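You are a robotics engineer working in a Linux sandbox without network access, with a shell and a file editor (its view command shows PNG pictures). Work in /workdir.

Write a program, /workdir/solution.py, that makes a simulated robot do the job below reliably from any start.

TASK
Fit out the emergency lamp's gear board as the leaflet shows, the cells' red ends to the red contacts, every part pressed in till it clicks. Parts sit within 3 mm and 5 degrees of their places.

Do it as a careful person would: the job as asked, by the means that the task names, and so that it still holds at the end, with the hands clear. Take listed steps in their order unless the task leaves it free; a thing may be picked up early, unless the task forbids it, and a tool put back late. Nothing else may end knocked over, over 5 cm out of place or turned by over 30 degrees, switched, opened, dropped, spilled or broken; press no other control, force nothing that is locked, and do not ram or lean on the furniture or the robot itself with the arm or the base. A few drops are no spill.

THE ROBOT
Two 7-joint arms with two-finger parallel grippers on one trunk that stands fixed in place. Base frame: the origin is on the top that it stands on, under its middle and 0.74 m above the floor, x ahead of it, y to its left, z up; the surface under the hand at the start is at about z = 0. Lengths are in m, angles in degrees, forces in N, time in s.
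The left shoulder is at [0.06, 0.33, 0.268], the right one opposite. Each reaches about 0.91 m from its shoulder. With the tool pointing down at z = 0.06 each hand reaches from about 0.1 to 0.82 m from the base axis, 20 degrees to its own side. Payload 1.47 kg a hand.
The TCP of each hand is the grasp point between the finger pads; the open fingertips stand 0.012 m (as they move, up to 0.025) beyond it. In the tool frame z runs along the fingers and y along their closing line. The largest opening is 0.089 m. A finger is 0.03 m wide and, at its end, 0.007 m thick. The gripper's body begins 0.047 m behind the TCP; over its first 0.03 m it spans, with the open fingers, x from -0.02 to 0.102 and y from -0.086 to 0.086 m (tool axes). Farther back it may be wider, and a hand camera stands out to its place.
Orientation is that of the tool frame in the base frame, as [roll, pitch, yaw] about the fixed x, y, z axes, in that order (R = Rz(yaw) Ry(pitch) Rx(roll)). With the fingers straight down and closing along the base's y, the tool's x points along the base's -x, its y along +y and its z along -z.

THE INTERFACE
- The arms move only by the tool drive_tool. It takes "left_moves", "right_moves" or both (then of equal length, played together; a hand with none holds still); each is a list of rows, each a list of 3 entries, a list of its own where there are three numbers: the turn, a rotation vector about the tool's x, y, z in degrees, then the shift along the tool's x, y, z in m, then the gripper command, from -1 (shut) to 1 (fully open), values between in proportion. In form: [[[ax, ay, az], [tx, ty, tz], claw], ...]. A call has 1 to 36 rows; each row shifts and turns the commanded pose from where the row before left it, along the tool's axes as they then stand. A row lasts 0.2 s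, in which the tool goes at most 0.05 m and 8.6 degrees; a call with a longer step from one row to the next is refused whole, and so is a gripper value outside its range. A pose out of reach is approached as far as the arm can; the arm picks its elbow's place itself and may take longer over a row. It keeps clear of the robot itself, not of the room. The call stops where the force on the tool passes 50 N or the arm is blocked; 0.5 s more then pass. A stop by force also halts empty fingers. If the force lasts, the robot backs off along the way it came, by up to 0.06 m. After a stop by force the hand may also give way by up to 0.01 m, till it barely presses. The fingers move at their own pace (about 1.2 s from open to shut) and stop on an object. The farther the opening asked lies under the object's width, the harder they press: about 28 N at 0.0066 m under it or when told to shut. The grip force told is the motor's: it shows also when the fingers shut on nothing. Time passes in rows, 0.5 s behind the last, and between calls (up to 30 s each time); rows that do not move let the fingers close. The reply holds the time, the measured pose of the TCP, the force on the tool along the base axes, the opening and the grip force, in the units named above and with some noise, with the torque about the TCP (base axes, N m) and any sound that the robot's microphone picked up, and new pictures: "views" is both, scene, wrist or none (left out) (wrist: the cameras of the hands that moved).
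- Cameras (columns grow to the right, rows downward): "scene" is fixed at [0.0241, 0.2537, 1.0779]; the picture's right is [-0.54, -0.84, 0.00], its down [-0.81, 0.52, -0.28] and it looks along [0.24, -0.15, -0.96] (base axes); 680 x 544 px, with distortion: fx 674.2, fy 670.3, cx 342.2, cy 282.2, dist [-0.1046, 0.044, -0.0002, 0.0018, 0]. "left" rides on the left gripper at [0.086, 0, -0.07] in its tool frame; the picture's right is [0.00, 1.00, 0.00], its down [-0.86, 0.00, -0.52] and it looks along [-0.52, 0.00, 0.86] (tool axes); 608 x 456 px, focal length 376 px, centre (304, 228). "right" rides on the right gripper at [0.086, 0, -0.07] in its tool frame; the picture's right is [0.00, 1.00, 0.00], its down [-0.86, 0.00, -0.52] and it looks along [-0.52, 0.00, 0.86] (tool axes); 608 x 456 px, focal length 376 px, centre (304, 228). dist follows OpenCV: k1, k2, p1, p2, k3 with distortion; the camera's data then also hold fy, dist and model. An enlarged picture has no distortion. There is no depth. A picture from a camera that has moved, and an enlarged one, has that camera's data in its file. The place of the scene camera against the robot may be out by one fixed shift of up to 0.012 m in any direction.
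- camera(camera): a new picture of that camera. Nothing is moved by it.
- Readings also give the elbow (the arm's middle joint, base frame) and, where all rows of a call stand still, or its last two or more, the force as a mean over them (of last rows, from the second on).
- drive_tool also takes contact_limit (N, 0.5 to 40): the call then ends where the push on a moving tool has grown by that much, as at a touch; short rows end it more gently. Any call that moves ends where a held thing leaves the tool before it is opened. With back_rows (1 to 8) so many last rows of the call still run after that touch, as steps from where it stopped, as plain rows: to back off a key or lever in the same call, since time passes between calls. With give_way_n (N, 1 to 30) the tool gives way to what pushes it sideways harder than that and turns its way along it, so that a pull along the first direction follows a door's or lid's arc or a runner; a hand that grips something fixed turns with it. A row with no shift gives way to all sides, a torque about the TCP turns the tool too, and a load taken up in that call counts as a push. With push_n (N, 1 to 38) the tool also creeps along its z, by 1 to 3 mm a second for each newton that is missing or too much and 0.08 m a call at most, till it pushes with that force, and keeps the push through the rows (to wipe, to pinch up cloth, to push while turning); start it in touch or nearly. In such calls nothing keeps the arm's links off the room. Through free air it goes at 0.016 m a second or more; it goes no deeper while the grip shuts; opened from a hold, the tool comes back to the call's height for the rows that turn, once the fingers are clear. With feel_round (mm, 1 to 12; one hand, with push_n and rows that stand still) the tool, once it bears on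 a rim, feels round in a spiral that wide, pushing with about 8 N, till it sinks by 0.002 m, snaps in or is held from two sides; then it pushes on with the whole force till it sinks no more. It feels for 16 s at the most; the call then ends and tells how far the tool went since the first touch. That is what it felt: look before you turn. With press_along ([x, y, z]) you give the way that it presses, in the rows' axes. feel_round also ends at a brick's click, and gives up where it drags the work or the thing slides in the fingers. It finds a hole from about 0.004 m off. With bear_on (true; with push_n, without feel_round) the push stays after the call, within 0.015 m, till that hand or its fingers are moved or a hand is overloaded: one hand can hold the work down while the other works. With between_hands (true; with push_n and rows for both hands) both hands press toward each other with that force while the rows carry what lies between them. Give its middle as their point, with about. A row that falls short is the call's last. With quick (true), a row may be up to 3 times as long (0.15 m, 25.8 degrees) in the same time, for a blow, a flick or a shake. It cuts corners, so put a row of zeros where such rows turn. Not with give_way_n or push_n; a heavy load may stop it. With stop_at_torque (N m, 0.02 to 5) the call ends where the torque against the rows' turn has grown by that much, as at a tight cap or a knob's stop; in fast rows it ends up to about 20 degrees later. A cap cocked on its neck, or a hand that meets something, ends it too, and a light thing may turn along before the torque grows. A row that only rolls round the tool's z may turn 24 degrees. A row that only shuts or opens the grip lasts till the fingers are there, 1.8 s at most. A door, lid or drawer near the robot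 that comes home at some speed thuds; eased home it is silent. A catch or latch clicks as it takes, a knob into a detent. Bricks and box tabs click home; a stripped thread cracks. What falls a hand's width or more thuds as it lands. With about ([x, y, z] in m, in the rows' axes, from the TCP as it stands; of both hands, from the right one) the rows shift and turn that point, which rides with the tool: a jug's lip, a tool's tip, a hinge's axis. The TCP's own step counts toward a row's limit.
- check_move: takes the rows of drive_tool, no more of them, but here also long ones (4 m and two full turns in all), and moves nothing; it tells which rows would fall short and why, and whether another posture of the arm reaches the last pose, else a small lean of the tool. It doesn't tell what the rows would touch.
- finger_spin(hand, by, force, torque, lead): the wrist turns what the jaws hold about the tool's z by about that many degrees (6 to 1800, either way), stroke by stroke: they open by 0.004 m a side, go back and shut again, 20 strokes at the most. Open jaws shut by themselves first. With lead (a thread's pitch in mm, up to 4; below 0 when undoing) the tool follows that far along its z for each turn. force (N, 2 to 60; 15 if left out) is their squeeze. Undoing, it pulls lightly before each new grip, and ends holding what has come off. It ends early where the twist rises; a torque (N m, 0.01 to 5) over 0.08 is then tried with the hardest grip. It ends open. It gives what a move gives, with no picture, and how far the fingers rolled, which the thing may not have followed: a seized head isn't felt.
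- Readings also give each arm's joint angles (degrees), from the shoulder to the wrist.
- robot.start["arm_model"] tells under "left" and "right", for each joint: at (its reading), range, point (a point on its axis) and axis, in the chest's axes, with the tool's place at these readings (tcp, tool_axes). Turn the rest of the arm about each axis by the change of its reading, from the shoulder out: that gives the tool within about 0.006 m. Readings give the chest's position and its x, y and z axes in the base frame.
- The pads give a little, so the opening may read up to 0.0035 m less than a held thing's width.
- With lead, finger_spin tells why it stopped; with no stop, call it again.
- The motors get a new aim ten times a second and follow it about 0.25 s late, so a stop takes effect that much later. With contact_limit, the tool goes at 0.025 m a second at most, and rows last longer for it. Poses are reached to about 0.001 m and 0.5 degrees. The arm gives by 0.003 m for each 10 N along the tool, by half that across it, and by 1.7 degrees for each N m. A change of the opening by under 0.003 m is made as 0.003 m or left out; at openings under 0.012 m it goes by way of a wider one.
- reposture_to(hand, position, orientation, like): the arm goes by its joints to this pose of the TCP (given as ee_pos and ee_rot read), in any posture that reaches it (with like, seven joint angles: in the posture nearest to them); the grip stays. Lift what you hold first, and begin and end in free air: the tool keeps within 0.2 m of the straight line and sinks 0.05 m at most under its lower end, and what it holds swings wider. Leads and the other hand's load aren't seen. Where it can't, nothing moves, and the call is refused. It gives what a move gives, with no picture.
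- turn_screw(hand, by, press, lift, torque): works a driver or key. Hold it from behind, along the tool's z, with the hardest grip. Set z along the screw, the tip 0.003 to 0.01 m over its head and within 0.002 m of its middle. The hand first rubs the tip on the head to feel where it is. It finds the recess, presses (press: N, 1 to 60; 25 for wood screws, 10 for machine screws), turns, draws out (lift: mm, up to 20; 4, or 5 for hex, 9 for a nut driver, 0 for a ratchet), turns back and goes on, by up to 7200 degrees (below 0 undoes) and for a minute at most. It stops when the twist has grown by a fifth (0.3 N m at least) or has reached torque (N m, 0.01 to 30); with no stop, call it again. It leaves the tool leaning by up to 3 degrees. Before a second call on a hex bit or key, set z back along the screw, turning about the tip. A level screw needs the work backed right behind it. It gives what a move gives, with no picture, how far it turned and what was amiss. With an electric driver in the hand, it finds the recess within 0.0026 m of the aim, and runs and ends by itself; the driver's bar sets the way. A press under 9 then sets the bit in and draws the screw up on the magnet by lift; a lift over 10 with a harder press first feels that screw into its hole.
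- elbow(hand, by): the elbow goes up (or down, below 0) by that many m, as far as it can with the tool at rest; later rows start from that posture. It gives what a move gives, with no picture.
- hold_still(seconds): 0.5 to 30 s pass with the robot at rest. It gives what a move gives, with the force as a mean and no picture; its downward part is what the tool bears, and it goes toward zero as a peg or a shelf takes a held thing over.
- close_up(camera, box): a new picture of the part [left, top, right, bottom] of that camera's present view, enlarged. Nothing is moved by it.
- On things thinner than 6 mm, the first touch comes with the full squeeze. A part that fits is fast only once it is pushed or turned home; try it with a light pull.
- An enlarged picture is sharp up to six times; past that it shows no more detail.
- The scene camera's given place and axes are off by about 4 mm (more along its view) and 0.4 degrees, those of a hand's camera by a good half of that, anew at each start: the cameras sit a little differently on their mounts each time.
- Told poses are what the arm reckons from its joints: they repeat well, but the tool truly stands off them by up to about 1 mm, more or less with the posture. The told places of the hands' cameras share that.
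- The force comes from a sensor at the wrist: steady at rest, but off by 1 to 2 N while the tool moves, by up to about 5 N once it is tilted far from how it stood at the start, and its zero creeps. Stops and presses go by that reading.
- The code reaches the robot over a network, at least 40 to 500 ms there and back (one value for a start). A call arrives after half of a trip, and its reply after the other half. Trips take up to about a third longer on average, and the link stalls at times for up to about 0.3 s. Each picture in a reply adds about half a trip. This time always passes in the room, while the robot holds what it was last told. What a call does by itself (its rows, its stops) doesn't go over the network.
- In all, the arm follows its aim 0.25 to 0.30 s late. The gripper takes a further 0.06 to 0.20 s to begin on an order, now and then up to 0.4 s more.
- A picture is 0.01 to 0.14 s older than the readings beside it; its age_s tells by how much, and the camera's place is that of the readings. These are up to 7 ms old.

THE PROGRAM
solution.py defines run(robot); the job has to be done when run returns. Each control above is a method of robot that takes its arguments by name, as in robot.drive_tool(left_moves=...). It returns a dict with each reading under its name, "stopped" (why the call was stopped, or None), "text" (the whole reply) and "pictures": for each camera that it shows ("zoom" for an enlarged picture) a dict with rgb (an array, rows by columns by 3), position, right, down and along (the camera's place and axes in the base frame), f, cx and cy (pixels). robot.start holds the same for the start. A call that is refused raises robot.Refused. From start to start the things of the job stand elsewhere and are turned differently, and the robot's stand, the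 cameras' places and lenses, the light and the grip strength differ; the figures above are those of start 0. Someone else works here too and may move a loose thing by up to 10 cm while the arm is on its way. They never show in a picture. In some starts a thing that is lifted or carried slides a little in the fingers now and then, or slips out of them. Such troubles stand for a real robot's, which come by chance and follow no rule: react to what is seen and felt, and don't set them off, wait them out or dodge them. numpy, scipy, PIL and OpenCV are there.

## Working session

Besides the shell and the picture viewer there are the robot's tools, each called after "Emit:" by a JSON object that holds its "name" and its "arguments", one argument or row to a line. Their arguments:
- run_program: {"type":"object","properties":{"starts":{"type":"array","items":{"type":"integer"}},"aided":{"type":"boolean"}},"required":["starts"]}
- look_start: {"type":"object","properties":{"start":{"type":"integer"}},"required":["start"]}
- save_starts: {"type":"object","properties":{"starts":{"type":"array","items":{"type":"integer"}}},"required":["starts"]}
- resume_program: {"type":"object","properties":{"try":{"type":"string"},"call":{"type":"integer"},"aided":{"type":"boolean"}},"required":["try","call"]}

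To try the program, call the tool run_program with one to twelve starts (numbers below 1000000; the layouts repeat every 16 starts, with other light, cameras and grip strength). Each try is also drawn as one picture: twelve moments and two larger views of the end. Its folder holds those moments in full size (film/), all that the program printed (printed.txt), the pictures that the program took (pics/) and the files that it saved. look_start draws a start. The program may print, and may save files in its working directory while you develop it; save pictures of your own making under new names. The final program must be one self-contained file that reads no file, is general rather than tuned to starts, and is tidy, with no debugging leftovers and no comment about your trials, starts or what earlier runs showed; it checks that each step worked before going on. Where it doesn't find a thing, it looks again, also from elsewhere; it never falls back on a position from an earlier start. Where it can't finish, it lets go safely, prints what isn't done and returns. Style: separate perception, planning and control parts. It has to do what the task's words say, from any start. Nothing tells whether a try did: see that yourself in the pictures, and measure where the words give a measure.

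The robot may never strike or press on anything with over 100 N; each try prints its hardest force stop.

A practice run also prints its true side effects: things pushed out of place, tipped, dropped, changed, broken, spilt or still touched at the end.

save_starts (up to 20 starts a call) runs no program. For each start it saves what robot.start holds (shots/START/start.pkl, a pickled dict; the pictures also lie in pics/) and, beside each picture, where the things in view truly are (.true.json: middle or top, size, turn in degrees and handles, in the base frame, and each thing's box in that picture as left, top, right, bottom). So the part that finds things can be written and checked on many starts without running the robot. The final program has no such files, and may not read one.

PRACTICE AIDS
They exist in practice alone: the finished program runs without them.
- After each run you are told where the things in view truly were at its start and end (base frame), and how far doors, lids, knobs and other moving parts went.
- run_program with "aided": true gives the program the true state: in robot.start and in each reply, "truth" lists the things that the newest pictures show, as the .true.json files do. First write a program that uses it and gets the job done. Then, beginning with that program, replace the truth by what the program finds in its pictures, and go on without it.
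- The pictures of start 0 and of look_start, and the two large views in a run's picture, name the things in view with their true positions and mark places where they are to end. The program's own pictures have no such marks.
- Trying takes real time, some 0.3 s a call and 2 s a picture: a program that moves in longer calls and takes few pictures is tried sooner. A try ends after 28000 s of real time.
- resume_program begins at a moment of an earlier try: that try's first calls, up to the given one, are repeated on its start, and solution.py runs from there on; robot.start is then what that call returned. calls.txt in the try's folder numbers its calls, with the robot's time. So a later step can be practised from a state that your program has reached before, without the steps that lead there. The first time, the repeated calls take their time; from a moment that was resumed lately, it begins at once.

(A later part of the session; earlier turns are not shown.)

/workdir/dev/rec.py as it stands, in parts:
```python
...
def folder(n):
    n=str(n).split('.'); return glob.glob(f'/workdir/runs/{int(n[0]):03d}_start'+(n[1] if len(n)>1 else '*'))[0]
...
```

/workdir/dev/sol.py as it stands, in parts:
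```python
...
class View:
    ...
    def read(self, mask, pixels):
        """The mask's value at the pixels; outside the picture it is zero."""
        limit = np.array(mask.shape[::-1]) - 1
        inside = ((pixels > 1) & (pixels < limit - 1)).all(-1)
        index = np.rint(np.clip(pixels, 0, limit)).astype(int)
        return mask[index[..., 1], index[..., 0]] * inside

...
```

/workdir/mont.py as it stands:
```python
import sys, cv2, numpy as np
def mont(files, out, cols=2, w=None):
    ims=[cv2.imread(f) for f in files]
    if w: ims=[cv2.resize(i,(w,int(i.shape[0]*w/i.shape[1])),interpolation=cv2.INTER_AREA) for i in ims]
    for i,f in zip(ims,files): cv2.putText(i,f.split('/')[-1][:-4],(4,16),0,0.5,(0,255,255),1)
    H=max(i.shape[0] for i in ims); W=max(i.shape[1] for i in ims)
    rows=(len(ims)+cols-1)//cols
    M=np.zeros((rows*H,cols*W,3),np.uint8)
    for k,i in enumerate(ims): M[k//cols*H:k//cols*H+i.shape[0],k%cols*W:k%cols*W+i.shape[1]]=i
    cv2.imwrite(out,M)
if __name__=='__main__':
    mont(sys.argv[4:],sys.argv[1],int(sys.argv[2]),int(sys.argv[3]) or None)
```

Emit:
{"name": "run_program", "arguments": {
  "starts": [100,101,102,103,104,105,106,107,108,109,110,111]
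}}

```text
start 100: the program ran to its end; ended at 752 s after 532 calls; force stops 0; side effects: none; picture: runs/044_start100/film.png
truly, at the start (base frame, m): gear board middle [0.341, 0.061, 0.022], turned -89.0 degrees; charger module middle [0.335, -0.299, 0.019], turned -102.0 degrees; plug-in relay middle [0.359, -0.186, 0.019], turned -101.0 degrees; plug-in relay middle [0.261, -0.308, 0.019], turned -104.0 degrees; mains fuse middle [0.291, -0.178, 0.016], turned -100.0 degrees; battery fuse middle [0.21, -0.234, 0.016], turned -105.0 degrees; narrow terminal block middle [0.194, -0.296, 0.015], turned -98.0 degrees; medium terminal block middle [0.275, -0.244, 0.015], turned -107.0 degrees; wide terminal block middle [0.223, -0.163, 0.015], turned -97.0 degrees; battery cell middle [0.158, 0.038, 0.009], turned 90.0 degrees; battery cell middle [0.463, 0.267, 0.009], turned 9.0 degrees; battery cell middle [0.461, 0.426, 0.009], turned 19.0 degrees; cell clamp bar middle [0.271, 0.375, 0.005], turned -61.0 degrees; test button cap middle [0.146, 0.313, 0.007], turned 6.0 degrees; cell rack middle [0.31, 0.265, 0.005], turned -90.0 degrees; leaflet middle [0.594, -0.074, 0.133], turned -90.0 degrees
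truly, at the end (base frame, m): gear board middle [0.341, 0.062, 0.022], turned -89.0 degrees; charger module middle [0.384, 0.051, 0.026], turned -89.0 degrees; plug-in relay middle [0.385, -0.003, 0.026], turned -89.0 degrees; plug-in relay middle [0.386, -0.039, 0.026], turned -89.0 degrees; mains fuse middle [0.341, 0.062, 0.023], turned -89.0 degrees; battery fuse middle [0.342, 0.012, 0.023], turned -89.0 degrees; narrow terminal block middle [0.3, -0.036, 0.022], turned -89.0 degrees; medium terminal block middle [0.298, 0.059, 0.022], turned -89.0 degrees; wide terminal block middle [0.299, 0.01, 0.022], turned -89.0 degrees; battery cell middle [0.308, 0.136, 0.024], turned -89.0 degrees; battery cell middle [0.37, 0.137, 0.024], turned -89.0 degrees; battery cell middle [0.339, 0.137, 0.024], turned -89.0 degrees; cell clamp bar middle [0.339, 0.137, 0.038], turned 91.0 degrees; test button cap middle [0.343, -0.035, 0.024], turned 51.0 degrees
1. The cell is home.
2. The cell is home.
3. The cell is home.
4. The clamp bar is home.
5. The charger module is home.
6. The relay is home.
7. The relay is home.
8. The mains fuse is home.
9. The battery fuse is home.
Setback with the button cap: the left arm refused a move.
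Setback with the button cap: the left arm refused a move.
Setback with the button cap: the left arm refused a move.
Setback with the button cap: the left arm refused a move.
10. The button cap is home.
11. The medium terminal block is home.
12. The wide terminal block is home.
13. The narrow terminal block is home.

start 101: the program ran to its end; ended at 667 s after 486 calls; force stops 0; side effects: none; picture: runs/044_start101/film.png
truly, at the start (base frame, m): gear board middle [0.258, -0.061, 0.022], turned 82.0 degrees; charger module middle [0.334, -0.387, 0.019], turned -78.0 degrees; plug-in relay middle [0.31, -0.274, 0.019], turned -77.0 degrees; plug-in relay middle [0.27, -0.426, 0.019], turned -80.0 degrees; mains fuse middle [0.245, -0.294, 0.016], turned -76.0 degrees; battery fuse middle [0.193, -0.378, 0.016], turned -81.0 degrees; narrow terminal block middle [0.204, -0.441, 0.015], turned -74.0 degrees; medium terminal block middle [0.257, -0.361, 0.015], turned -83.0 degrees; wide terminal block middle [0.176, -0.308, 0.015], turned -73.0 degrees; battery cell middle [0.42, 0.024, 0.009], turned 80.0 degrees; battery cell middle [0.477, 0.306, 0.009], turned 162.0 degrees; battery cell middle [0.21, 0.137, 0.011], turned -4.0 degrees; cell clamp bar middle [0.209, 0.275, 0.005], turned -59.0 degrees; test button cap middle [0.443, 0.088, 0.007], turned 176.0 degrees; leaflet middle [0.586, 0.016, 0.133], turned -85.0 degrees; component tray middle [0.256, -0.357, 0.006], turned -78.0 degrees
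truly, at the end (base frame, m): gear board middle [0.258, -0.061, 0.022], turned 82.0 degrees; charger module middle [0.217, -0.043, 0.026], turned 82.0 degrees; plug-in relay middle [0.225, 0.01, 0.026], turned -98.0 degrees; plug-in relay middle [0.23, 0.046, 0.026], turned 82.0 degrees; mains fuse middle [0.258, -0.061, 0.023], turned -98.0 degrees; battery fuse middle [0.265, -0.012, 0.023], turned 82.0 degrees; narrow terminal block middle [0.315, 0.028, 0.022], turned 82.0 degrees; medium terminal block middle [0.301, -0.066, 0.022], turned -98.0 degrees; wide terminal block middle [0.308, -0.017, 0.022], turned -98.0 degrees; battery cell middle [0.216, -0.131, 0.024], turned 82.0 degrees; battery cell middle [0.247, -0.135, 0.024], turned 81.0 degrees; battery cell middle [0.278, -0.14, 0.024], turned 81.0 degrees; cell clamp bar middle [0.247, -0.135, 0.038], turned -98.0 degrees; test button cap middle [0.272, 0.035, 0.024], turned 153.0 degrees
1. The cell is home.
2. The cell is home.
3. The cell is home.
4. The clamp bar is home.
5. The charger module is home.
6. The relay is home.
7. The relay is home.
8. The mains fuse is home.
9. The battery fuse is home.
10. The button cap is home.
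11. The medium terminal block is home.
12. The wide terminal block is home.
13. The narrow terminal block is home.

start 102: the program ran to its end; ended at 624 s after 471 calls; force stops 0; side effects: none; picture: runs/044_start102/film.png
truly, at the start (base frame, m): gear board middle [0.327, 0.125, 0.022], turned -100.0 degrees; charger module middle [0.387, -0.206, 0.019], turned -63.0 degrees; plug-in relay middle [0.335, -0.104, 0.019], turned -62.0 degrees; plug-in relay middle [0.336, -0.26, 0.019], turned -65.0 degrees; mains fuse middle [0.277, -0.14, 0.016], turned -61.0 degrees; battery fuse middle [0.25, -0.235, 0.016], turned -66.0 degrees; narrow terminal block middle [0.277, -0.293, 0.015], turned -59.0 degrees; medium terminal block middle [0.307, -0.202, 0.015], turned -68.0 degrees; wide terminal block middle [0.215, -0.172, 0.015], turned -58.0 degrees; battery cell middle [0.115, 0.175, 0.009], turned -150.0 degrees; battery cell middle [0.271, 0.387, 0.013], turned -99.0 degrees; battery cell middle [0.393, 0.518, 0.009], turned 129.0 degrees; cell clamp bar middle [0.416, 0.337, 0.005], turned -171.0 degrees; test button cap middle [0.417, 0.593, 0.007], turned 134.0 degrees; leaflet middle [0.582, 0.109, 0.133], turned -90.0 degrees; component tray middle [0.305, -0.198, 0.006], turned -63.0 degrees
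truly, at the end (base frame, m): gear board middle [0.326, 0.125, 0.022], turned -100.0 degrees; charger module middle [0.367, 0.105, 0.026], turned -100.0 degrees; plug-in relay middle [0.35, 0.017, 0.026], turned -100.0 degrees; plug-in relay middle [0.357, 0.052, 0.026], turned -100.0 degrees; mains fuse middle [0.326, 0.125, 0.023], turned -100.0 degrees; battery fuse middle [0.317, 0.076, 0.023], turned -101.0 degrees; narrow terminal block middle [0.267, 0.037, 0.022], turned 80.0 degrees; medium terminal block middle [0.284, 0.131, 0.022], turned -101.0 degrees; wide terminal block middle [0.275, 0.082, 0.022], turned -101.0 degrees; battery cell middle [0.34, 0.199, 0.025], turned -100.0 degrees; battery cell middle [0.31, 0.204, 0.024], turned -100.0 degrees; battery cell middle [0.371, 0.193, 0.025], turned -100.0 degrees; cell clamp bar middle [0.34, 0.199, 0.038], turned -100.0 degrees; test button cap middle [0.309, 0.029, 0.024], turned 32.0 degrees
1. The cell is home.
2. The cell is home.
3. The cell is home.
4. The clamp bar is home.
5. The charger module is home.
6. The relay is home.
7. The relay is home.
8. The mains fuse is home.
9. The battery fuse is home.
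10. The button cap is home.
11. The medium terminal block is home.
12. The wide terminal block is home.
13. The narrow terminal block is home.

start 103: the program ran to its end; ended at 904 s after 499 calls; force stops 0; side effects: none; picture: runs/044_start103/film.png
truly, at the start (base frame, m): gear board middle [0.337, -0.028, 0.022], turned -10.0 degrees; charger module middle [0.357, -0.405, 0.019], turned -106.0 degrees; plug-in relay middle [0.389, -0.294, 0.019], turned -105.0 degrees; plug-in relay middle [0.283, -0.409, 0.019], turned -108.0 degrees; mains fuse middle [0.322, -0.281, 0.016], turned -104.0 degrees; battery fuse middle [0.237, -0.331, 0.016], turned -109.0 degrees; narrow terminal block middle [0.217, -0.392, 0.015], turned -102.0 degrees; medium terminal block middle [0.301, -0.346, 0.015], turned -111.0 degrees; wide terminal block middle [0.255, -0.262, 0.015], turned -101.0 degrees; battery cell middle [0.097, 0.13, 0.009], turned -141.0 degrees; battery cell middle [0.319, 0.329, 0.009], turned 3.0 degrees; battery cell middle [0.16, 0.224, 0.009], turned 45.0 degrees; cell clamp bar middle [0.342, 0.432, 0.005], turned 119.0 degrees; test button cap middle [0.171, 0.021, 0.007], turned 148.0 degrees; leaflet middle [0.599, -0.081, 0.133], turned -88.0 degrees; component tray middle [0.302, -0.342, 0.006], turned -106.0 degrees
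truly, at the end (base frame, m): gear board middle [0.337, -0.028, 0.022], turned -10.0 degrees; charger module middle [0.356, 0.013, 0.026], turned -10.0 degrees; plug-in relay middle [0.41, 0.004, 0.026], turned -10.0 degrees; plug-in relay middle [0.445, -0.003, 0.026], turned -10.0 degrees; mains fuse middle [0.337, -0.028, 0.023], turned -10.0 degrees; battery fuse middle [0.386, -0.036, 0.023], turned -10.0 degrees; narrow terminal block middle [0.425, -0.087, 0.022], turned -10.0 degrees; medium terminal block middle [0.332, -0.07, 0.022], turned -10.0 degrees; wide terminal block middle [0.38, -0.079, 0.022], turned -10.0 degrees; battery cell middle [0.258, -0.045, 0.024], turned -10.0 degrees; battery cell middle [0.269, 0.016, 0.024], turned -10.0 degrees; battery cell middle [0.263, -0.015, 0.024], turned -9.0 degrees; cell clamp bar middle [0.263, -0.015, 0.038], turned -10.0 degrees; test button cap middle [0.433, -0.044, 0.024], turned 136.0 degrees
1. The cell is home.
2. The cell is home.
3. The cell is home.
4. The clamp bar is home.
5. The charger module is home.
6. The relay is home.
7. The relay is home.
8. The mains fuse is home.
9. The battery fuse is home.
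10. The button cap is home.
11. The medium terminal block is home.
12. The wide terminal block is home.
13. The narrow terminal block is home.

start 104: the program ran to its end; ended at 2291 s after 1127 calls; force stops 0; side effects: none; picture: runs/044_start104/film.png
truly, at the start (base frame, m): gear board middle [0.277, 0.041, 0.022], turned -106.0 degrees; charger module middle [0.367, -0.281, 0.019], turned -83.0 degrees; plug-in relay middle [0.353, -0.167, 0.019], turned -82.0 degrees; plug-in relay middle [0.301, -0.315, 0.019], turned -84.0 degrees; mains fuse middle [0.286, -0.181, 0.016], turned -80.0 degrees; battery fuse middle [0.228, -0.262, 0.016], turned -86.0 degrees; narrow terminal block middle [0.234, -0.325, 0.015], turned -79.0 degrees; medium terminal block middle [0.293, -0.249, 0.015], turned -87.0 degrees; wide terminal block middle [0.216, -0.19, 0.015], turned -78.0 degrees; battery cell middle [0.189, 0.295, 0.009], turned -132.0 degrees; battery cell middle [0.239, 0.508, 0.009], turned -26.0 degrees; battery cell middle [0.09, 0.112, 0.009], turned -99.0 degrees; cell clamp bar middle [0.474, 0.388, 0.005], turned -90.0 degrees; test button cap middle [0.422, 0.144, 0.007], turned 15.0 degrees; leaflet middle [0.556, 0.023, 0.133], turned -88.0 degrees; cell rack middle [0.327, 0.255, 0.005], turned -91.0 degrees
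truly, at the end (base frame, m): gear board middle [0.276, 0.043, 0.022], turned -106.0 degrees; charger module middle [0.314, 0.019, 0.026], turned -106.0 degrees; plug-in relay middle [0.299, -0.032, 0.026], turned -106.0 degrees; plug-in relay middle [0.289, -0.067, 0.026], turned -106.0 degrees; mains fuse middle [0.276, 0.043, 0.023], turned -107.0 degrees; battery fuse middle [0.262, -0.005, 0.023], turned -107.0 degrees; narrow terminal block middle [0.234, -0.325, 0.015], turned -79.0 degrees; medium terminal block middle [0.293, -0.249, 0.015], turned -87.0 degrees; wide terminal block middle [0.216, -0.19, 0.015], turned -78.0 degrees; battery cell middle [0.267, 0.124, 0.024], turned -107.0 degrees; battery cell middle [0.297, 0.115, 0.025], turned -106.0 degrees; battery cell middle [0.327, 0.106, 0.024], turned -106.0 degrees; cell clamp bar middle [0.297, 0.115, 0.038], turned -106.0 degrees; test button cap middle [0.219, 0.002, 0.021], turned -135.0 degrees
Setback with the cell: it slipped out of the fingers.
1. The cell is home.
2. The cell is home.
Setback with the cell: no grasp reaches it.
3. The cell is home.
4. The clamp bar is home.
5. The charger module is home.
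6. The relay is home.
7. The relay is home.
8. The mains fuse is home.
9. The battery fuse is home.
Setback with the button cap: it is not in its seat.
Setback with the button cap: it doesn't go into its seat.
Setback with the button cap: it doesn't go into its seat.
Setback with the button cap: it slipped out of the fingers.
Setback with the button cap: it is nowhere to be seen.
Setback with the button cap: it is not where it seemed to be.
Setback with the button cap: it is nowhere to be seen.
Setback with the button cap: it is nowhere to be seen.
Setback with the button cap: it is not where it seemed to be.
Setback with the button cap: no free way for the left arm.
Setback with the button cap: no free way for the left arm.
Setback with the button cap: it is nowhere to be seen.
Setback with the button cap: it is nowhere to be seen.
Not done: button cap, medium terminal block, wide terminal block, narrow terminal block

start 105: the program ran to its end; ended at 824 s after 504 calls; force stops 0; side effects: none; picture: runs/044_start105/film.png
truly, at the start (base frame, m): gear board middle [0.209, 0.081, 0.022], turned -172.0 degrees; charger module middle [0.334, -0.342, 0.019], turned -124.0 degrees; plug-in relay middle [0.397, -0.246, 0.019], turned -123.0 degrees; plug-in relay middle [0.262, -0.324, 0.019], turned -125.0 degrees; mains fuse middle [0.337, -0.214, 0.016], turned -121.0 degrees; battery fuse middle [0.241, -0.236, 0.016], turned -127.0 degrees; narrow terminal block middle [0.204, -0.288, 0.015], turned -120.0 degrees; medium terminal block middle [0.298, -0.269, 0.015], turned -128.0 degrees; wide terminal block middle [0.279, -0.175, 0.015], turned -118.0 degrees; battery cell middle [0.433, 0.004, 0.009], turned -145.0 degrees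; battery cell middle [0.482, 0.238, 0.009], turned -66.0 degrees; battery cell middle [0.181, 0.405, 0.009], turned 19.0 degrees; cell clamp bar middle [0.418, 0.12, 0.005], turned -51.0 degrees; test button cap middle [0.276, 0.416, 0.007], turned -75.0 degrees; cell rack middle [0.31, 0.265, 0.005], turned -90.0 degrees; component tray middle [0.3, -0.266, 0.006], turned -124.0 degrees
truly, at the end (base frame, m): gear board middle [0.21, 0.081, 0.022], turned -172.0 degrees; charger module middle [0.204, 0.037, 0.026], turned 8.0 degrees; plug-in relay middle [0.151, 0.03, 0.026], turned -172.0 degrees; plug-in relay middle [0.115, 0.025, 0.026], turned -173.0 degrees; mains fuse middle [0.21, 0.081, 0.023], turned 8.0 degrees; battery fuse middle [0.161, 0.075, 0.023], turned -172.0 degrees; narrow terminal block middle [0.109, 0.111, 0.022], turned -172.0 degrees; medium terminal block middle [0.203, 0.124, 0.022], turned 8.0 degrees; wide terminal block middle [0.154, 0.117, 0.022], turned 8.0 degrees; battery cell middle [0.281, 0.122, 0.024], turned -173.0 degrees; battery cell middle [0.289, 0.061, 0.024], turned -172.0 degrees; battery cell middle [0.285, 0.091, 0.025], turned -172.0 degrees; cell clamp bar middle [0.285, 0.091, 0.038], turned 8.0 degrees; test button cap middle [0.114, 0.068, 0.024], turned 172.0 degrees
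1. The cell is home.
2. The cell is home.
3. The cell is home.
4. The clamp bar is home.
Setback with the charger module: the right arm refused a move.
5. The charger module is home.
6. The relay is home.
7. The relay is home.
8. The mains fuse is home.
9. The battery fuse is home.
10. The button cap is home.
11. The medium terminal block is home.
12. The wide terminal block is home.
13. The narrow terminal block is home.

start 106: the program ran to its end; ended at 913 s after 492 calls; force stops 0; side effects: none; picture: runs/044_start106/film.png
truly, at the start (base frame, m): gear board middle [0.203, -0.007, 0.022], turned 96.0 degrees; charger module middle [0.314, -0.369, 0.019], turned -98.0 degrees; plug-in relay middle [0.33, -0.255, 0.019], turned -97.0 degrees; plug-in relay middle [0.241, -0.384, 0.019], turned -100.0 degrees; mains fuse middle [0.262, -0.251, 0.016], turned -96.0 degrees; battery fuse middle [0.184, -0.313, 0.016], turned -101.0 degrees; medium terminal block middle [0.25, -0.318, 0.015], turned -103.0 degrees; wide terminal block middle [0.193, -0.241, 0.015], turned -93.0 degrees; battery cell middle [0.388, -0.076, 0.009], turned 91.0 degrees; battery cell middle [0.473, 0.131, 0.009], turned 113.0 degrees; battery cell middle [0.325, 0.078, 0.009], turned 127.0 degrees; cell clamp bar middle [0.339, 0.367, 0.005], turned 38.0 degrees; leaflet middle [0.592, -0.129, 0.133], turned -90.0 degrees; component tray middle [0.251, -0.314, 0.006], turned -98.0 degrees; cell rack middle [0.31, 0.215, 0.005], turned -90.0 degrees
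truly, at the end (base frame, m): gear board middle [0.203, -0.006, 0.022], turned 96.0 degrees; charger module middle [0.159, 0.002, 0.026], turned -84.0 degrees; plug-in relay middle [0.153, 0.055, 0.026], turned -84.0 degrees; plug-in relay middle [0.15, 0.091, 0.026], turned -84.0 degrees; mains fuse middle [0.203, -0.006, 0.023], turned -84.0 degrees; battery fuse middle [0.198, 0.044, 0.023], turned -84.0 degrees; narrow terminal block middle [0.236, 0.095, 0.022], turned -84.0 degrees; medium terminal block middle [0.245, 0.0, 0.022], turned -84.0 degrees; wide terminal block middle [0.24, 0.049, 0.022], turned -84.0 degrees; battery cell middle [0.241, -0.078, 0.024], turned 96.0 degrees; battery cell middle [0.21, -0.081, 0.024], turned 96.0 degrees; battery cell middle [0.179, -0.084, 0.024], turned 96.0 degrees; cell clamp bar middle [0.21, -0.081, 0.038], turned -84.0 degrees; test button cap middle [0.193, 0.09, 0.024], turned -97.0 degrees
1. The cell is home.
2. The cell is home.
3. The cell is home.
4. The clamp bar is home.
5. The charger module is home.
6. The relay is home.
7. The relay is home.
8. The mains fuse is home.
9. The battery fuse is home.
10. The button cap is home.
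11. The medium terminal block is home.
12. The wide terminal block is home.
Setback with the narrow terminal block: the left arm fell short.
13. The narrow terminal block is home.

start 107: the program ran to its end; ended at 902 s after 623 calls; force stops 0; side effects: none; picture: runs/044_start107/film.png
truly, at the start (base frame, m): gear board middle [0.172, -0.081, 0.022], turned 94.0 degrees; charger module middle [0.365, -0.431, 0.019], turned -76.0 degrees; plug-in relay middle [0.337, -0.32, 0.019], turned -75.0 degrees; plug-in relay middle [0.304, -0.473, 0.019], turned -77.0 degrees; mains fuse middle [0.272, -0.343, 0.016], turned -73.0 degrees; battery fuse middle [0.224, -0.429, 0.016], turned -79.0 degrees; narrow terminal block middle [0.238, -0.492, 0.015], turned -72.0 degrees; medium terminal block middle [0.287, -0.409, 0.015], turned -80.0 degrees; wide terminal block middle [0.205, -0.36, 0.015], turned -71.0 degrees; battery cell middle [0.227, 0.436, 0.009], turned -1.0 degrees; battery cell middle [0.36, 0.408, 0.009], turned -84.0 degrees; battery cell middle [0.309, -0.005, 0.009], turned -27.0 degrees; cell clamp bar middle [0.433, 0.287, 0.005], turned -102.0 degrees; test button cap middle [0.139, 0.406, 0.007], turned -170.0 degrees; leaflet middle [0.548, -0.009, 0.133], turned -86.0 degrees; cell rack middle [0.31, 0.165, 0.005], turned -90.0 degrees
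truly, at the end (base frame, m): gear board middle [0.172, -0.083, 0.022], turned 95.0 degrees; charger module middle [0.128, -0.074, 0.026], turned 95.0 degrees; plug-in relay middle [0.123, -0.02, 0.026], turned 95.0 degrees; plug-in relay middle [0.121, 0.016, 0.026], turned 95.0 degrees; mains fuse middle [0.172, -0.083, 0.023], turned -85.0 degrees; battery fuse middle [0.168, -0.033, 0.023], turned -85.0 degrees; narrow terminal block middle [0.207, 0.017, 0.022], turned 95.0 degrees; medium terminal block middle [0.214, -0.077, 0.022], turned 95.0 degrees; wide terminal block middle [0.21, -0.028, 0.022], turned -85.0 degrees; battery cell middle [0.178, -0.157, 0.024], turned 95.0 degrees; battery cell middle [0.208, -0.155, 0.024], turned 94.0 degrees; battery cell middle [0.147, -0.16, 0.025], turned 94.0 degrees; cell clamp bar middle [0.178, -0.157, 0.038], turned -85.0 degrees; test button cap middle [0.164, 0.014, 0.024], turned 113.0 degrees
1. The cell is home.
2. The cell is home.
3. The cell is home.
4. The clamp bar is home.
5. The charger module is home.
6. The relay is home.
7. The relay is home.
8. The mains fuse is home.
9. The battery fuse is home.
10. The button cap is home.
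11. The medium terminal block is home.
12. The wide terminal block is home.
Setback with the narrow terminal block: it doesn't go into its seat.
13. The narrow terminal block is home.

start 108: the program ran to its end; ended at 682 s after 501 calls; force stops 0; side effects: none; picture: runs/044_start108/film.png
truly, at the start (base frame, m): gear board middle [0.204, -0.056, 0.022], turned 64.0 degrees; charger module middle [0.373, -0.394, 0.019], turned -83.0 degrees; plug-in relay middle [0.36, -0.28, 0.019], turned -83.0 degrees; plug-in relay middle [0.307, -0.427, 0.019], turned -85.0 degrees; mains fuse middle [0.293, -0.294, 0.016], turned -81.0 degrees; battery fuse middle [0.234, -0.373, 0.016], turned -87.0 degrees; narrow terminal block middle [0.239, -0.437, 0.015], turned -80.0 degrees; medium terminal block middle [0.299, -0.361, 0.015], turned -88.0 degrees; wide terminal block middle [0.224, -0.302, 0.015], turned -78.0 degrees; battery cell middle [0.41, -0.001, 0.009], turned -177.0 degrees; battery cell middle [0.388, -0.105, 0.009], turned -175.0 degrees; battery cell middle [0.359, 0.027, 0.009], turned -23.0 degrees; cell clamp bar middle [0.358, 0.364, 0.005], turned -9.0 degrees; test button cap middle [0.118, 0.259, 0.007], turned 3.0 degrees; leaflet middle [0.579, -0.128, 0.133], turned -92.0 degrees; cell rack middle [0.323, 0.149, 0.005], turned -92.0 degrees
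truly, at the end (base frame, m): gear board middle [0.204, -0.056, 0.022], turned 64.0 degrees; charger module middle [0.171, -0.026, 0.026], turned 64.0 degrees; plug-in relay middle [0.195, 0.022, 0.026], turned 64.0 degrees; plug-in relay middle [0.211, 0.054, 0.026], turned 64.0 degrees; mains fuse middle [0.204, -0.056, 0.023], turned 64.0 degrees; battery fuse middle [0.227, -0.011, 0.023], turned -116.0 degrees; narrow terminal block middle [0.286, 0.012, 0.022], turned -116.0 degrees; medium terminal block middle [0.244, -0.073, 0.022], turned 64.0 degrees; wide terminal block middle [0.266, -0.029, 0.022], turned -116.0 degrees; battery cell middle [0.199, -0.137, 0.024], turned 64.0 degrees; battery cell middle [0.144, -0.11, 0.024], turned 64.0 degrees; battery cell middle [0.171, -0.124, 0.024], turned 64.0 degrees; cell clamp bar middle [0.171, -0.124, 0.038], turned -116.0 degrees; test button cap middle [0.247, 0.031, 0.024], turned 110.0 degrees
Setback with the cell: it is not between the fingers.
1. The cell is home.
2. The cell is home.
3. The cell is home.
4. The clamp bar is home.
5. The charger module is home.
6. The relay is home.
7. The relay is home.
8. The mains fuse is home.
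9. The battery fuse is home.
10. The button cap is home.
11. The medium terminal block is home.
12. The wide terminal block is home.
13. The narrow terminal block is home.

start 109: the program ran to its end; ended at 747 s after 465 calls; force stops 0; side effects: none; picture: runs/044_start109/film.png
truly, at the start (base frame, m): gear board middle [0.298, 0.04, 0.022], turned 103.0 degrees; charger module middle [0.329, -0.28, 0.019], turned -91.0 degrees; plug-in relay middle [0.331, -0.165, 0.019], turned -90.0 degrees; plug-in relay middle [0.259, -0.304, 0.019], turned -93.0 degrees; mains fuse middle [0.263, -0.17, 0.016], turned -88.0 degrees; battery fuse middle [0.194, -0.241, 0.016], turned -94.0 degrees; narrow terminal block middle [0.191, -0.305, 0.015], turned -87.0 degrees; medium terminal block middle [0.26, -0.238, 0.015], turned -95.0 degrees; wide terminal block middle [0.193, -0.169, 0.015], turned -86.0 degrees; battery cell middle [0.369, 0.343, 0.012], turned 79.0 degrees; battery cell middle [0.1, 0.214, 0.009], turned 83.0 degrees; battery cell middle [0.46, 0.097, 0.009], turned 90.0 degrees; cell clamp bar middle [0.364, 0.416, 0.005], turned 90.0 degrees; test button cap middle [0.303, 0.361, 0.007], turned 107.0 degrees; cell rack middle [0.391, 0.275, 0.005], turned -102.0 degrees; leaflet middle [0.603, 0.096, 0.133], turned -88.0 degrees
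truly, at the end (base frame, m): gear board middle [0.298, 0.04, 0.022], turned 103.0 degrees; charger module middle [0.254, 0.042, 0.026], turned -77.0 degrees; plug-in relay middle [0.242, 0.095, 0.026], turned -77.0 degrees; plug-in relay middle [0.234, 0.13, 0.026], turned -77.0 degrees; mains fuse middle [0.298, 0.04, 0.023], turned -77.0 degrees; battery fuse middle [0.287, 0.089, 0.023], turned -77.0 degrees; narrow terminal block middle [0.319, 0.144, 0.022], turned -77.0 degrees; medium terminal block middle [0.34, 0.051, 0.022], turned -77.0 degrees; wide terminal block middle [0.329, 0.099, 0.022], turned -77.0 degrees; battery cell middle [0.285, -0.04, 0.024], turned 103.0 degrees; battery cell middle [0.315, -0.033, 0.024], turned 103.0 degrees; battery cell middle [0.345, -0.027, 0.024], turned 103.0 degrees; cell clamp bar middle [0.315, -0.033, 0.038], turned 103.0 degrees; test button cap middle [0.277, 0.134, 0.024], turned 60.0 degrees
1. The cell is home.
2. The cell is home.
3. The cell is home.
4. The clamp bar is home.
5. The charger module is home.
6. The relay is home.
7. The relay is home.
8. The mains fuse is home.
9. The battery fuse is home.
10. The button cap is home.
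11. The medium terminal block is home.
12. The wide terminal block is home.
13. The narrow terminal block is home.

start 110: the program ran to its end; ended at 760 s after 510 calls; force stops 0; side effects: none; picture: runs/044_start110/film.png
truly, at the start (base frame, m): gear board middle [0.38, 0.031, 0.022], turned -96.0 degrees; charger module middle [0.394, -0.312, 0.019], turned -92.0 degrees; plug-in relay middle [0.399, -0.197, 0.019], turned -91.0 degrees; plug-in relay middle [0.323, -0.334, 0.019], turned -94.0 degrees; mains fuse middle [0.33, -0.2, 0.016], turned -90.0 degrees; battery fuse middle [0.26, -0.27, 0.016], turned -95.0 degrees; narrow terminal block middle [0.255, -0.333, 0.015], turned -88.0 degrees; medium terminal block middle [0.326, -0.268, 0.015], turned -97.0 degrees; wide terminal block middle [0.261, -0.198, 0.015], turned -87.0 degrees; battery cell middle [0.47, 0.228, 0.009], turned -12.0 degrees; battery cell middle [0.076, 0.187, 0.009], turned -67.0 degrees; battery cell middle [0.176, 0.024, 0.009], turned -2.0 degrees; cell clamp bar middle [0.471, 0.34, 0.005], turned -93.0 degrees; test button cap middle [0.306, 0.433, 0.007], turned 9.0 degrees; component tray middle [0.326, -0.264, 0.006], turned -92.0 degrees; leaflet middle [0.608, -0.036, 0.133], turned -90.0 degrees
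truly, at the end (base frame, m): gear board middle [0.379, 0.032, 0.022], turned -97.0 degrees; charger module middle [0.421, 0.015, 0.026], turned -97.0 degrees; plug-in relay middle [0.41, -0.074, 0.026], turned -96.0 degrees; plug-in relay middle [0.414, -0.038, 0.026], turned -97.0 degrees; mains fuse middle [0.379, 0.032, 0.023], turned -96.0 degrees; battery fuse middle [0.373, -0.017, 0.023], turned -97.0 degrees; narrow terminal block middle [0.325, -0.059, 0.022], turned -97.0 degrees; medium terminal block middle [0.336, 0.035, 0.022], turned -97.0 degrees; wide terminal block middle [0.331, -0.013, 0.022], turned -97.0 degrees; battery cell middle [0.419, 0.103, 0.025], turned -97.0 degrees; battery cell middle [0.388, 0.107, 0.024], turned -96.0 degrees; battery cell middle [0.357, 0.11, 0.025], turned -97.0 degrees; cell clamp bar middle [0.388, 0.107, 0.038], turned -97.0 degrees; test button cap middle [0.368, -0.064, 0.024], turned -73.0 degrees
1. The cell is home.
2. The cell is home.
3. The cell is home.
4. The clamp bar is home.
5. The charger module is home.
6. The relay is home.
7. The relay is home.
8. The mains fuse is home.
9. The battery fuse is home.
10. The button cap is home.
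11. The medium terminal block is home.
12. The wide terminal block is home.
Setback with the narrow terminal block: it slipped out of the fingers.
13. The narrow terminal block is home.

start 111: the program ran to its end; ended at 807 s after 517 calls; force stops 0; side effects: none; picture: runs/044_start111/film.png
truly, at the start (base frame, m): gear board middle [0.199, 0.157, 0.022], turned 7.0 degrees; charger module middle [0.405, -0.169, 0.019], turned -93.0 degrees; plug-in relay middle [0.411, -0.054, 0.019], turned -93.0 degrees; plug-in relay middle [0.333, -0.189, 0.019], turned -95.0 degrees; mains fuse middle [0.343, -0.056, 0.016], turned -91.0 degrees; battery fuse middle [0.271, -0.124, 0.016], turned -97.0 degrees; narrow terminal block middle [0.265, -0.187, 0.015], turned -90.0 degrees; medium terminal block middle [0.337, -0.124, 0.015], turned -98.0 degrees; wide terminal block middle [0.273, -0.052, 0.015], turned -88.0 degrees; battery cell middle [0.427, 0.444, 0.009], turned -82.0 degrees; battery cell middle [0.303, 0.298, 0.009], turned 3.0 degrees; battery cell middle [0.357, 0.583, 0.009], turned 26.0 degrees; test button cap middle [0.409, 0.257, 0.007], turned 78.0 degrees; leaflet middle [0.593, 0.111, 0.133], turned -86.0 degrees; cell rack middle [0.31, 0.365, 0.005], turned -90.0 degrees; component tray middle [0.337, -0.12, 0.006], turned -93.0 degrees
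truly, at the end (base frame, m): gear board middle [0.199, 0.157, 0.022], turned 7.0 degrees; charger module middle [0.206, 0.201, 0.026], turned 7.0 degrees; plug-in relay middle [0.295, 0.212, 0.026], turned 7.0 degrees; plug-in relay middle [0.259, 0.208, 0.026], turned 7.0 degrees; mains fuse middle [0.199, 0.157, 0.023], turned 7.0 degrees; battery fuse middle [0.249, 0.163, 0.023], turned 7.0 degrees; narrow terminal block middle [0.301, 0.126, 0.022], turned 7.0 degrees; medium terminal block middle [0.206, 0.115, 0.022], turned -173.0 degrees; wide terminal block middle [0.255, 0.121, 0.022], turned 7.0 degrees; battery cell middle [0.129, 0.117, 0.024], turned 7.0 degrees; battery cell middle [0.125, 0.148, 0.024], turned 7.0 degrees; battery cell middle [0.121, 0.178, 0.024], turned 6.0 degrees; cell clamp bar middle [0.125, 0.148, 0.038], turned -173.0 degrees; test button cap middle [0.296, 0.169, 0.025], turned 72.0 degrees
1. The cell is home.
2. The cell is home.
3. The cell is home.
4. The clamp bar is home.
5. The charger module is home.
6. The relay is home.
7. The relay is home.
8. The mains fuse is home.
9. The battery fuse is home.
10. The button cap is home.
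11. The medium terminal block is home.
12. The wide terminal block is home.
13. The narrow terminal block is home.
```

```bash
cd /workdir/runs/044_start104 && ls && cat printed.txt | head -30 && wc -l calls.txt && sed -n 380,470p calls.txt | cut -c1-220
```

```text
calls.txt
film
film.png
pics
printed.txt
solution.py
Setback with the cell: it slipped out of the fingers.
1. The cell is home.
2. The cell is home.
Setback with the cell: no grasp reaches it.
3. The cell is home.
4. The clamp bar is home.
5. The charger module is home.
6. The relay is home.
7. The relay is home.
8. The mains fuse is home.
9. The battery fuse is home.
Setback with the button cap: it is not in its seat.
Setback with the button cap: it doesn't go into its seat.
Setback with the button cap: it doesn't go into its seat.
Setback with the button cap: it slipped out of the fingers.
Setback with the button cap: it is nowhere to be seen.
Setback with the button cap: it is not where it seemed to be.
Setback with the button cap: it is nowhere to be seen.
Setback with the button cap: it is nowhere to be seen.
Setback with the button cap: it is not where it seemed to be.
Setback with the button cap: no free way for the left arm.
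Setback with the button cap: no free way for the left arm.
Setback with the button cap: it is nowhere to be seen.
Setback with the button cap: it is nowhere to be seen.
Not done: button cap, medium terminal block, wide terminal block, narrow terminal block
1127 calls.txt
380 696.2 s drive_tool
381 697.8 s drive_tool
382 699.5 s drive_tool
383 701.0 s drive_tool
384 702.3 s drive_tool
385 703.9 s drive_tool
386 705.0 s drive_tool
387 709.1 s reposture_to
388 710.9 s drive_tool
389 712.0 s drive_tool
390 713.8 s drive_tool
391 716.3 s drive_tool
392 718.2 s drive_tool
393 718.7 s close_up
394 720.8 s drive_tool
395 722.1 s drive_tool
396 723.7 s drive_tool
397 726.1 s reposture_to
398 728.0 s drive_tool
399 729.8 s drive_tool
400 732.4 s drive_tool
401 732.9 s close_up
402 734.3 s drive_tool
403 736.8 s drive_tool
404 738.6 s drive_tool
405 740.3 s drive_tool
406 741.5 s reposture_to
407 743.0 s drive_tool
408 744.3 s drive_tool
409 746.0 s drive_tool
410 747.9 s drive_tool
411 749.4 s drive_tool
412 750.6 s drive_tool
413 752.5 s reposture_to
414 755.0 s drive_tool
415 756.2 s drive_tool
416 759.1 s reposture_to
417 761.5 s reposture_to
418 762.7 s drive_tool
419 765.5 s reposture_to
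420 768.0 s reposture_to
421 769.1 s drive_tool
422 783.4 s reposture_to
423 786.0 s reposture_to
424 788.5 s reposture_to
425 790.3 s reposture_to
426 792.7 s drive_tool
427 793.8 s drive_tool
428 795.8 s drive_tool
429 797.7 s drive_tool
430 798.2 s close_up
431 800.1 s drive_tool
432 801.4 s drive_tool
433 802.9 s drive_tool
434 805.1 s reposture_to
435 810.8 s drive_tool
436 813.0 s drive_tool
437 814.3 s drive_tool
438 816.1 s drive_tool
439 817.3 s drive_tool
440 819.8 s reposture_to
441 821.0 s drive_tool
442 822.1 s drive_tool
443 824.1 s drive_tool
444 826.6 s drive_tool
445 828.6 s drive_tool
446 829.0 s close_up
447 831.1 s drive_tool
448 832.4 s drive_tool
449 834.0 s drive_tool
450 836.3 s reposture_to
451 838.2 s drive_tool
452 839.7 s drive_tool
453 842.3 s drive_tool
454 842.7 s close_up
455 844.3 s drive_tool
456 846.0 s drive_tool
457 849.6 s drive_tool
458 850.7 s drive_tool
459 854.0 s drive_tool
460 855.2 s drive_tool
461 858.5 s drive_tool
462 859.8 s drive_tool
463 861.4 s drive_tool
464 862.5 s drive_tool
465 864.1 s drive_tool
466 866.6 s drive_tool
467 867.0 s close_up
468 868.6 s drive_tool
469 870.3 s drive_tool
470 873.6 s drive_tool
```

View /workdir/runs/044_start104/film.png

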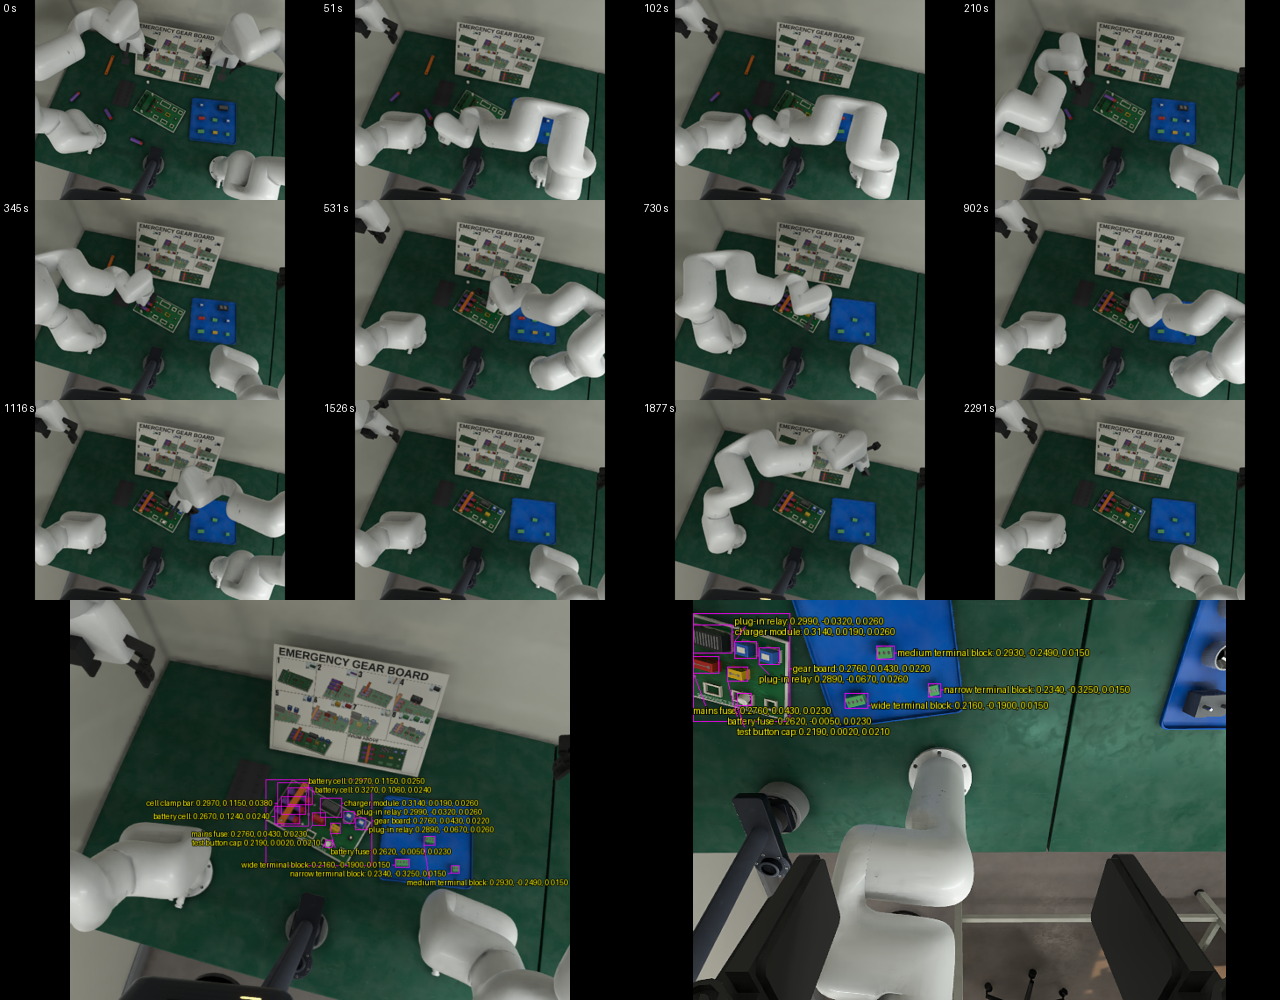

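```bash
cd /workdir/runs/044_start104 && ls pics/*.png | sed 's/pics\///' | awk -F_ '$1>=380 && $1<=640' | tr '\n' ' '; cat ../../dev/mont.py | head -20
```

```text
387_right.png 398_right.png 405_left.png 409_zoom.png 415_left.png 418_zoom.png 425_left.png 435_left.png 438_left.png 442_zoom.png 447_left.png 451_zoom.png 458_left.png 462_left.png 465_left.png 468_left.png 471_left.png 481_zoom.png 491_right.png 494_right.png 498_zoom.png 503_right.png 506_zoom.png 517_right.png 520_zoom.png 530_right.png 533_zoom.png 544_right.png 547_zoom.png 562_right.png 566_right.png 570_zoom.png 575_right.png 578_zoom.png 582_right.png 585_zoom.png 596_right.png 599_zoom.png 609_right.png 612_zoom.png 628_right.png 631_right.png 635_zoom.png 640_right.png import sys,cv2,numpy as np,rec
n=sys.argv[1]; log=rec.getlog(n); ims=[]
for i in map(int,sys.argv[2:]):
    while not (isinstance(log[i][2],dict) and log[i][2]['pictures']): i-=1
    im=cv2.resize(cv2.imread(rec.picfile(n,i,log,list(log[i][2]['pictures'])[0])),(608,456),interpolation=cv2.INTER_AREA); cv2.putText(im,str(i),(5,20),0,0.7,(255,255,255),2); ims.append(im)
c=3 if len(ims)>4 else 2 if len(ims)>1 else 1
while len(ims)%c: ims.append(ims[0]*0)
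cv2.imwrite('/workdir/pics/a.png',np.vstack([np.hstack(ims[i:i+c]) for i in range(0,len(ims),c)]))
```

```bash
cd /workdir && cat > dev/mont2.py <<'EOF'
import sys,cv2,numpy as np,glob,rec
n=sys.argv[1]; ims=[]
for i in sys.argv[2:]:
    f=glob.glob(rec.folder(n)+f'/pics/{int(i):03d}_*.png')[0]
    im=cv2.resize(cv2.imread(f),(456,342),interpolation=cv2.INTER_AREA); cv2.putText(im,str(i),(5,20),0,0.7,(255,255,255),2); ims.append(im)
c=4
while len(ims)%c: ims.append(ims[0]*0)
cv2.imwrite('/workdir/pics/a.png',np.vstack([np.hstack(ims[i:i+c]) for i in range(0,len(ims),c)]))
EOF
cd dev && python mont2.py 44.104 435 438 442 447 451 458 462 465 468 471 481 491 494 498 503 506
```

```text
(no output)
```

View /workdir/pics/a.png

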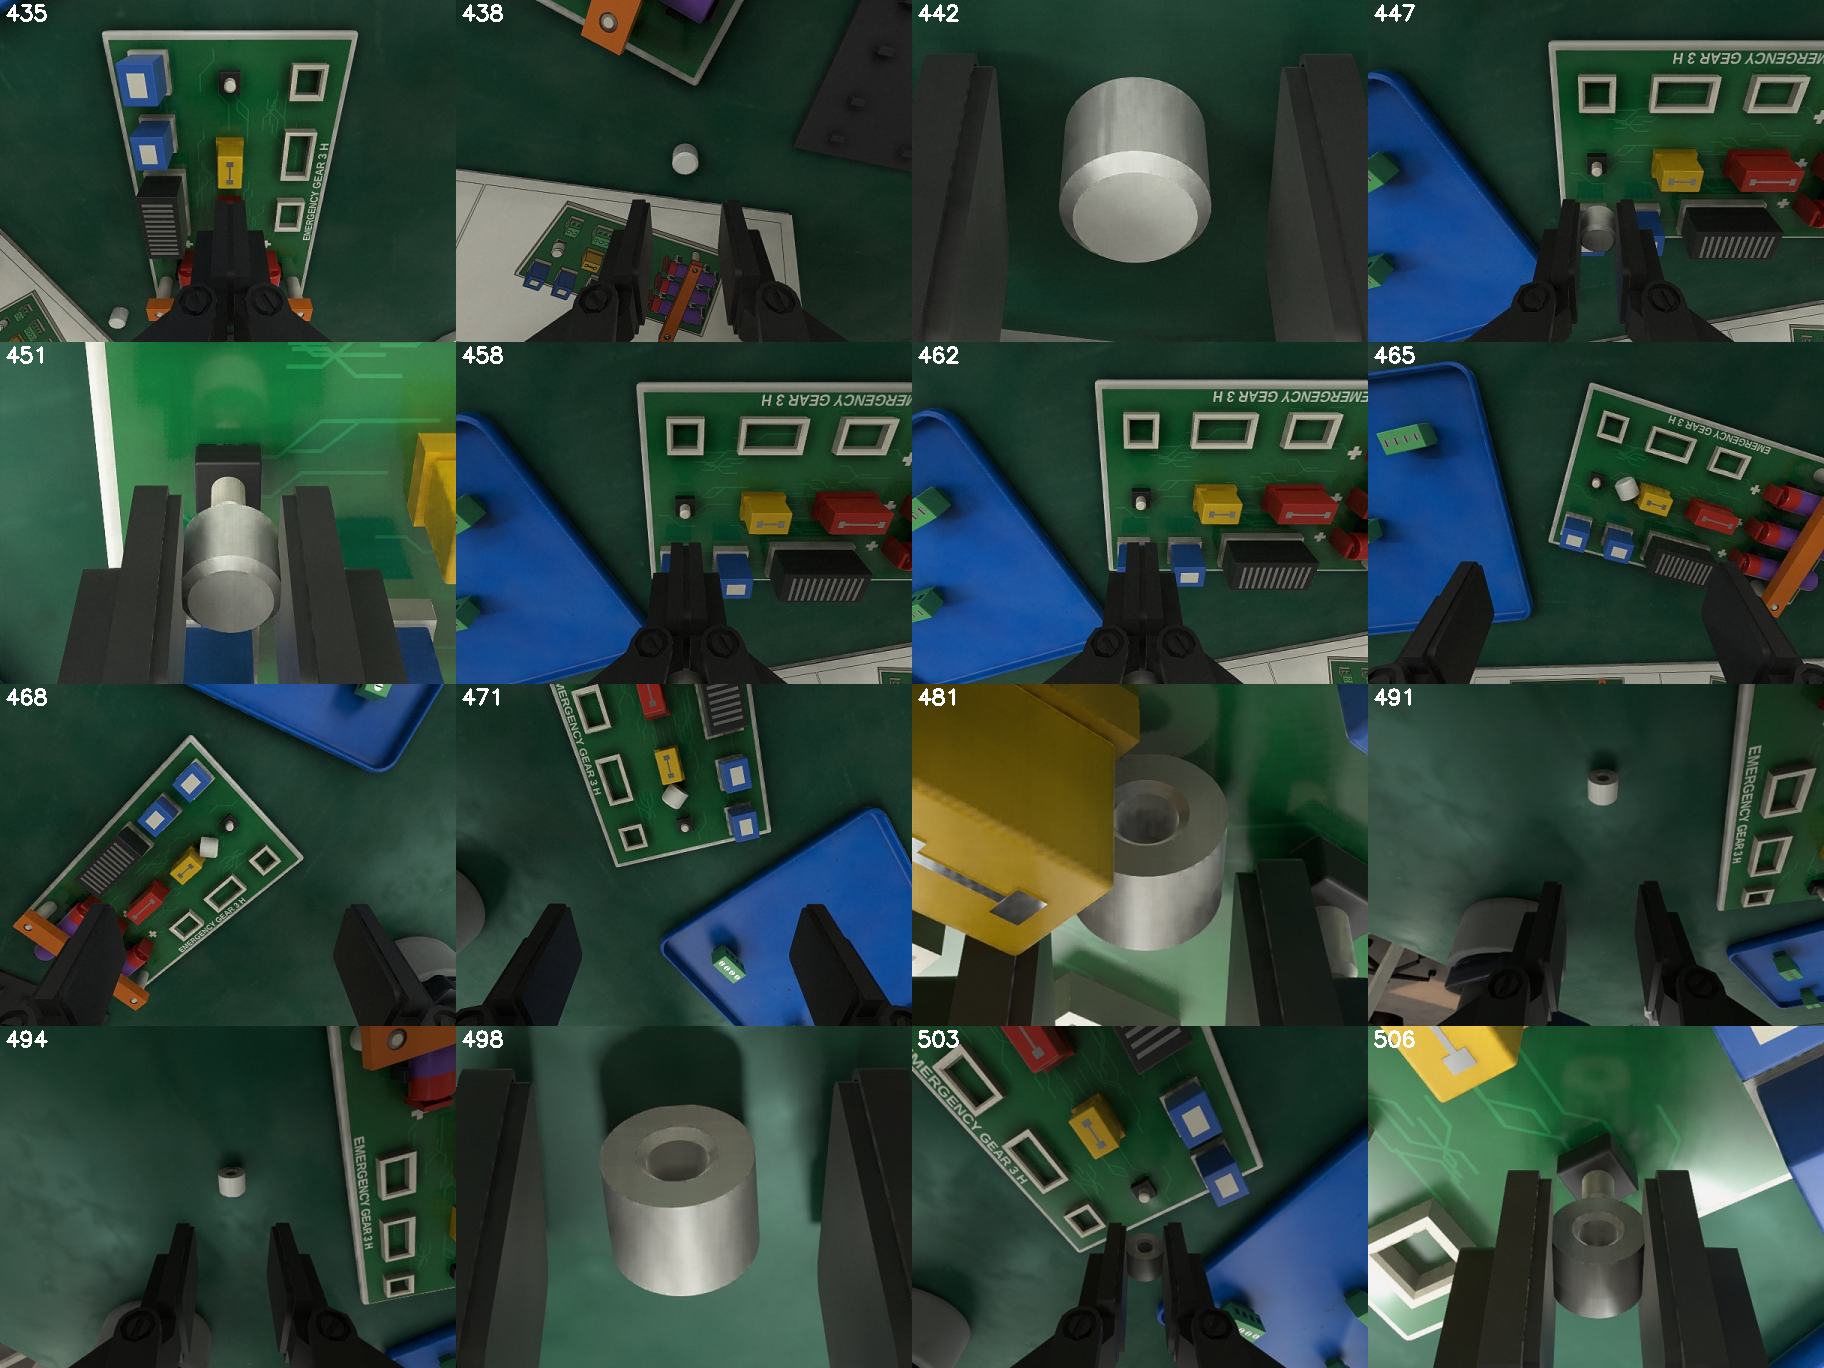

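```bash
cd /workdir && python - <<'EOF'
import cv2,numpy as np,glob,json
F='runs/044_start104/pics/'
ims=[cv2.resize(np.clip(cv2.imread(glob.glob(F+f'{i}_*.png')[0])[336:456,224:384].astype(float)*2,0,255).astype(np.uint8),None,fx=3,fy=3,interpolation=cv2.INTER_CUBIC) for i in (435,458,462)]
cv2.imwrite('pics/b.png',np.hstack(ims))
print(open(F+'458_left.json').read()[:600])
EOF
ls runs/044_start104/pics/*.png | sed 's/.*pics\///' | awk -F_ '$1>=640 && $1<=800' | tr '\n' ' '; cd dev; python mont2.py 44.104 $(ls ../runs/044_start104/pics/*.png | sed 's/.*pics\///' | awk -F_ '$1>=628 && $1<=760 {print $1}' | head -16)
```

```text
{"position": [0.1664, -0.0273, 0.1625], "right": [0.2822, 0.9594, 0.0028], "down": [0.8188, -0.2424, 0.5203], "along": [0.4998, -0.1445, -0.854], "f": 376.4, "cx": 304.0, "cy": 228.0, "age_s": 0.021}
640_right.png 643_zoom.png 653_right.png 657_right.png 660_right.png 663_right.png 665_right.png 668_right.png 672_right.png 676_left.png 679_left.png 685_right.png 688_right.png 693_right.png 698_left.png 702_left.png 706_left.png 708_left.png 714_right.png 716_right.png 721_left.png 724_left.png 727_left.png 732_right.png 735_right.png 738_right.png 741_right.png 744_right.png 748_right.png 751_right.png 753_right.png 757_right.png 762_left.png 765_left.png 770_right.png 773_right.png 776_right.png 782_right.png 787_left.png 795_left.png 
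```

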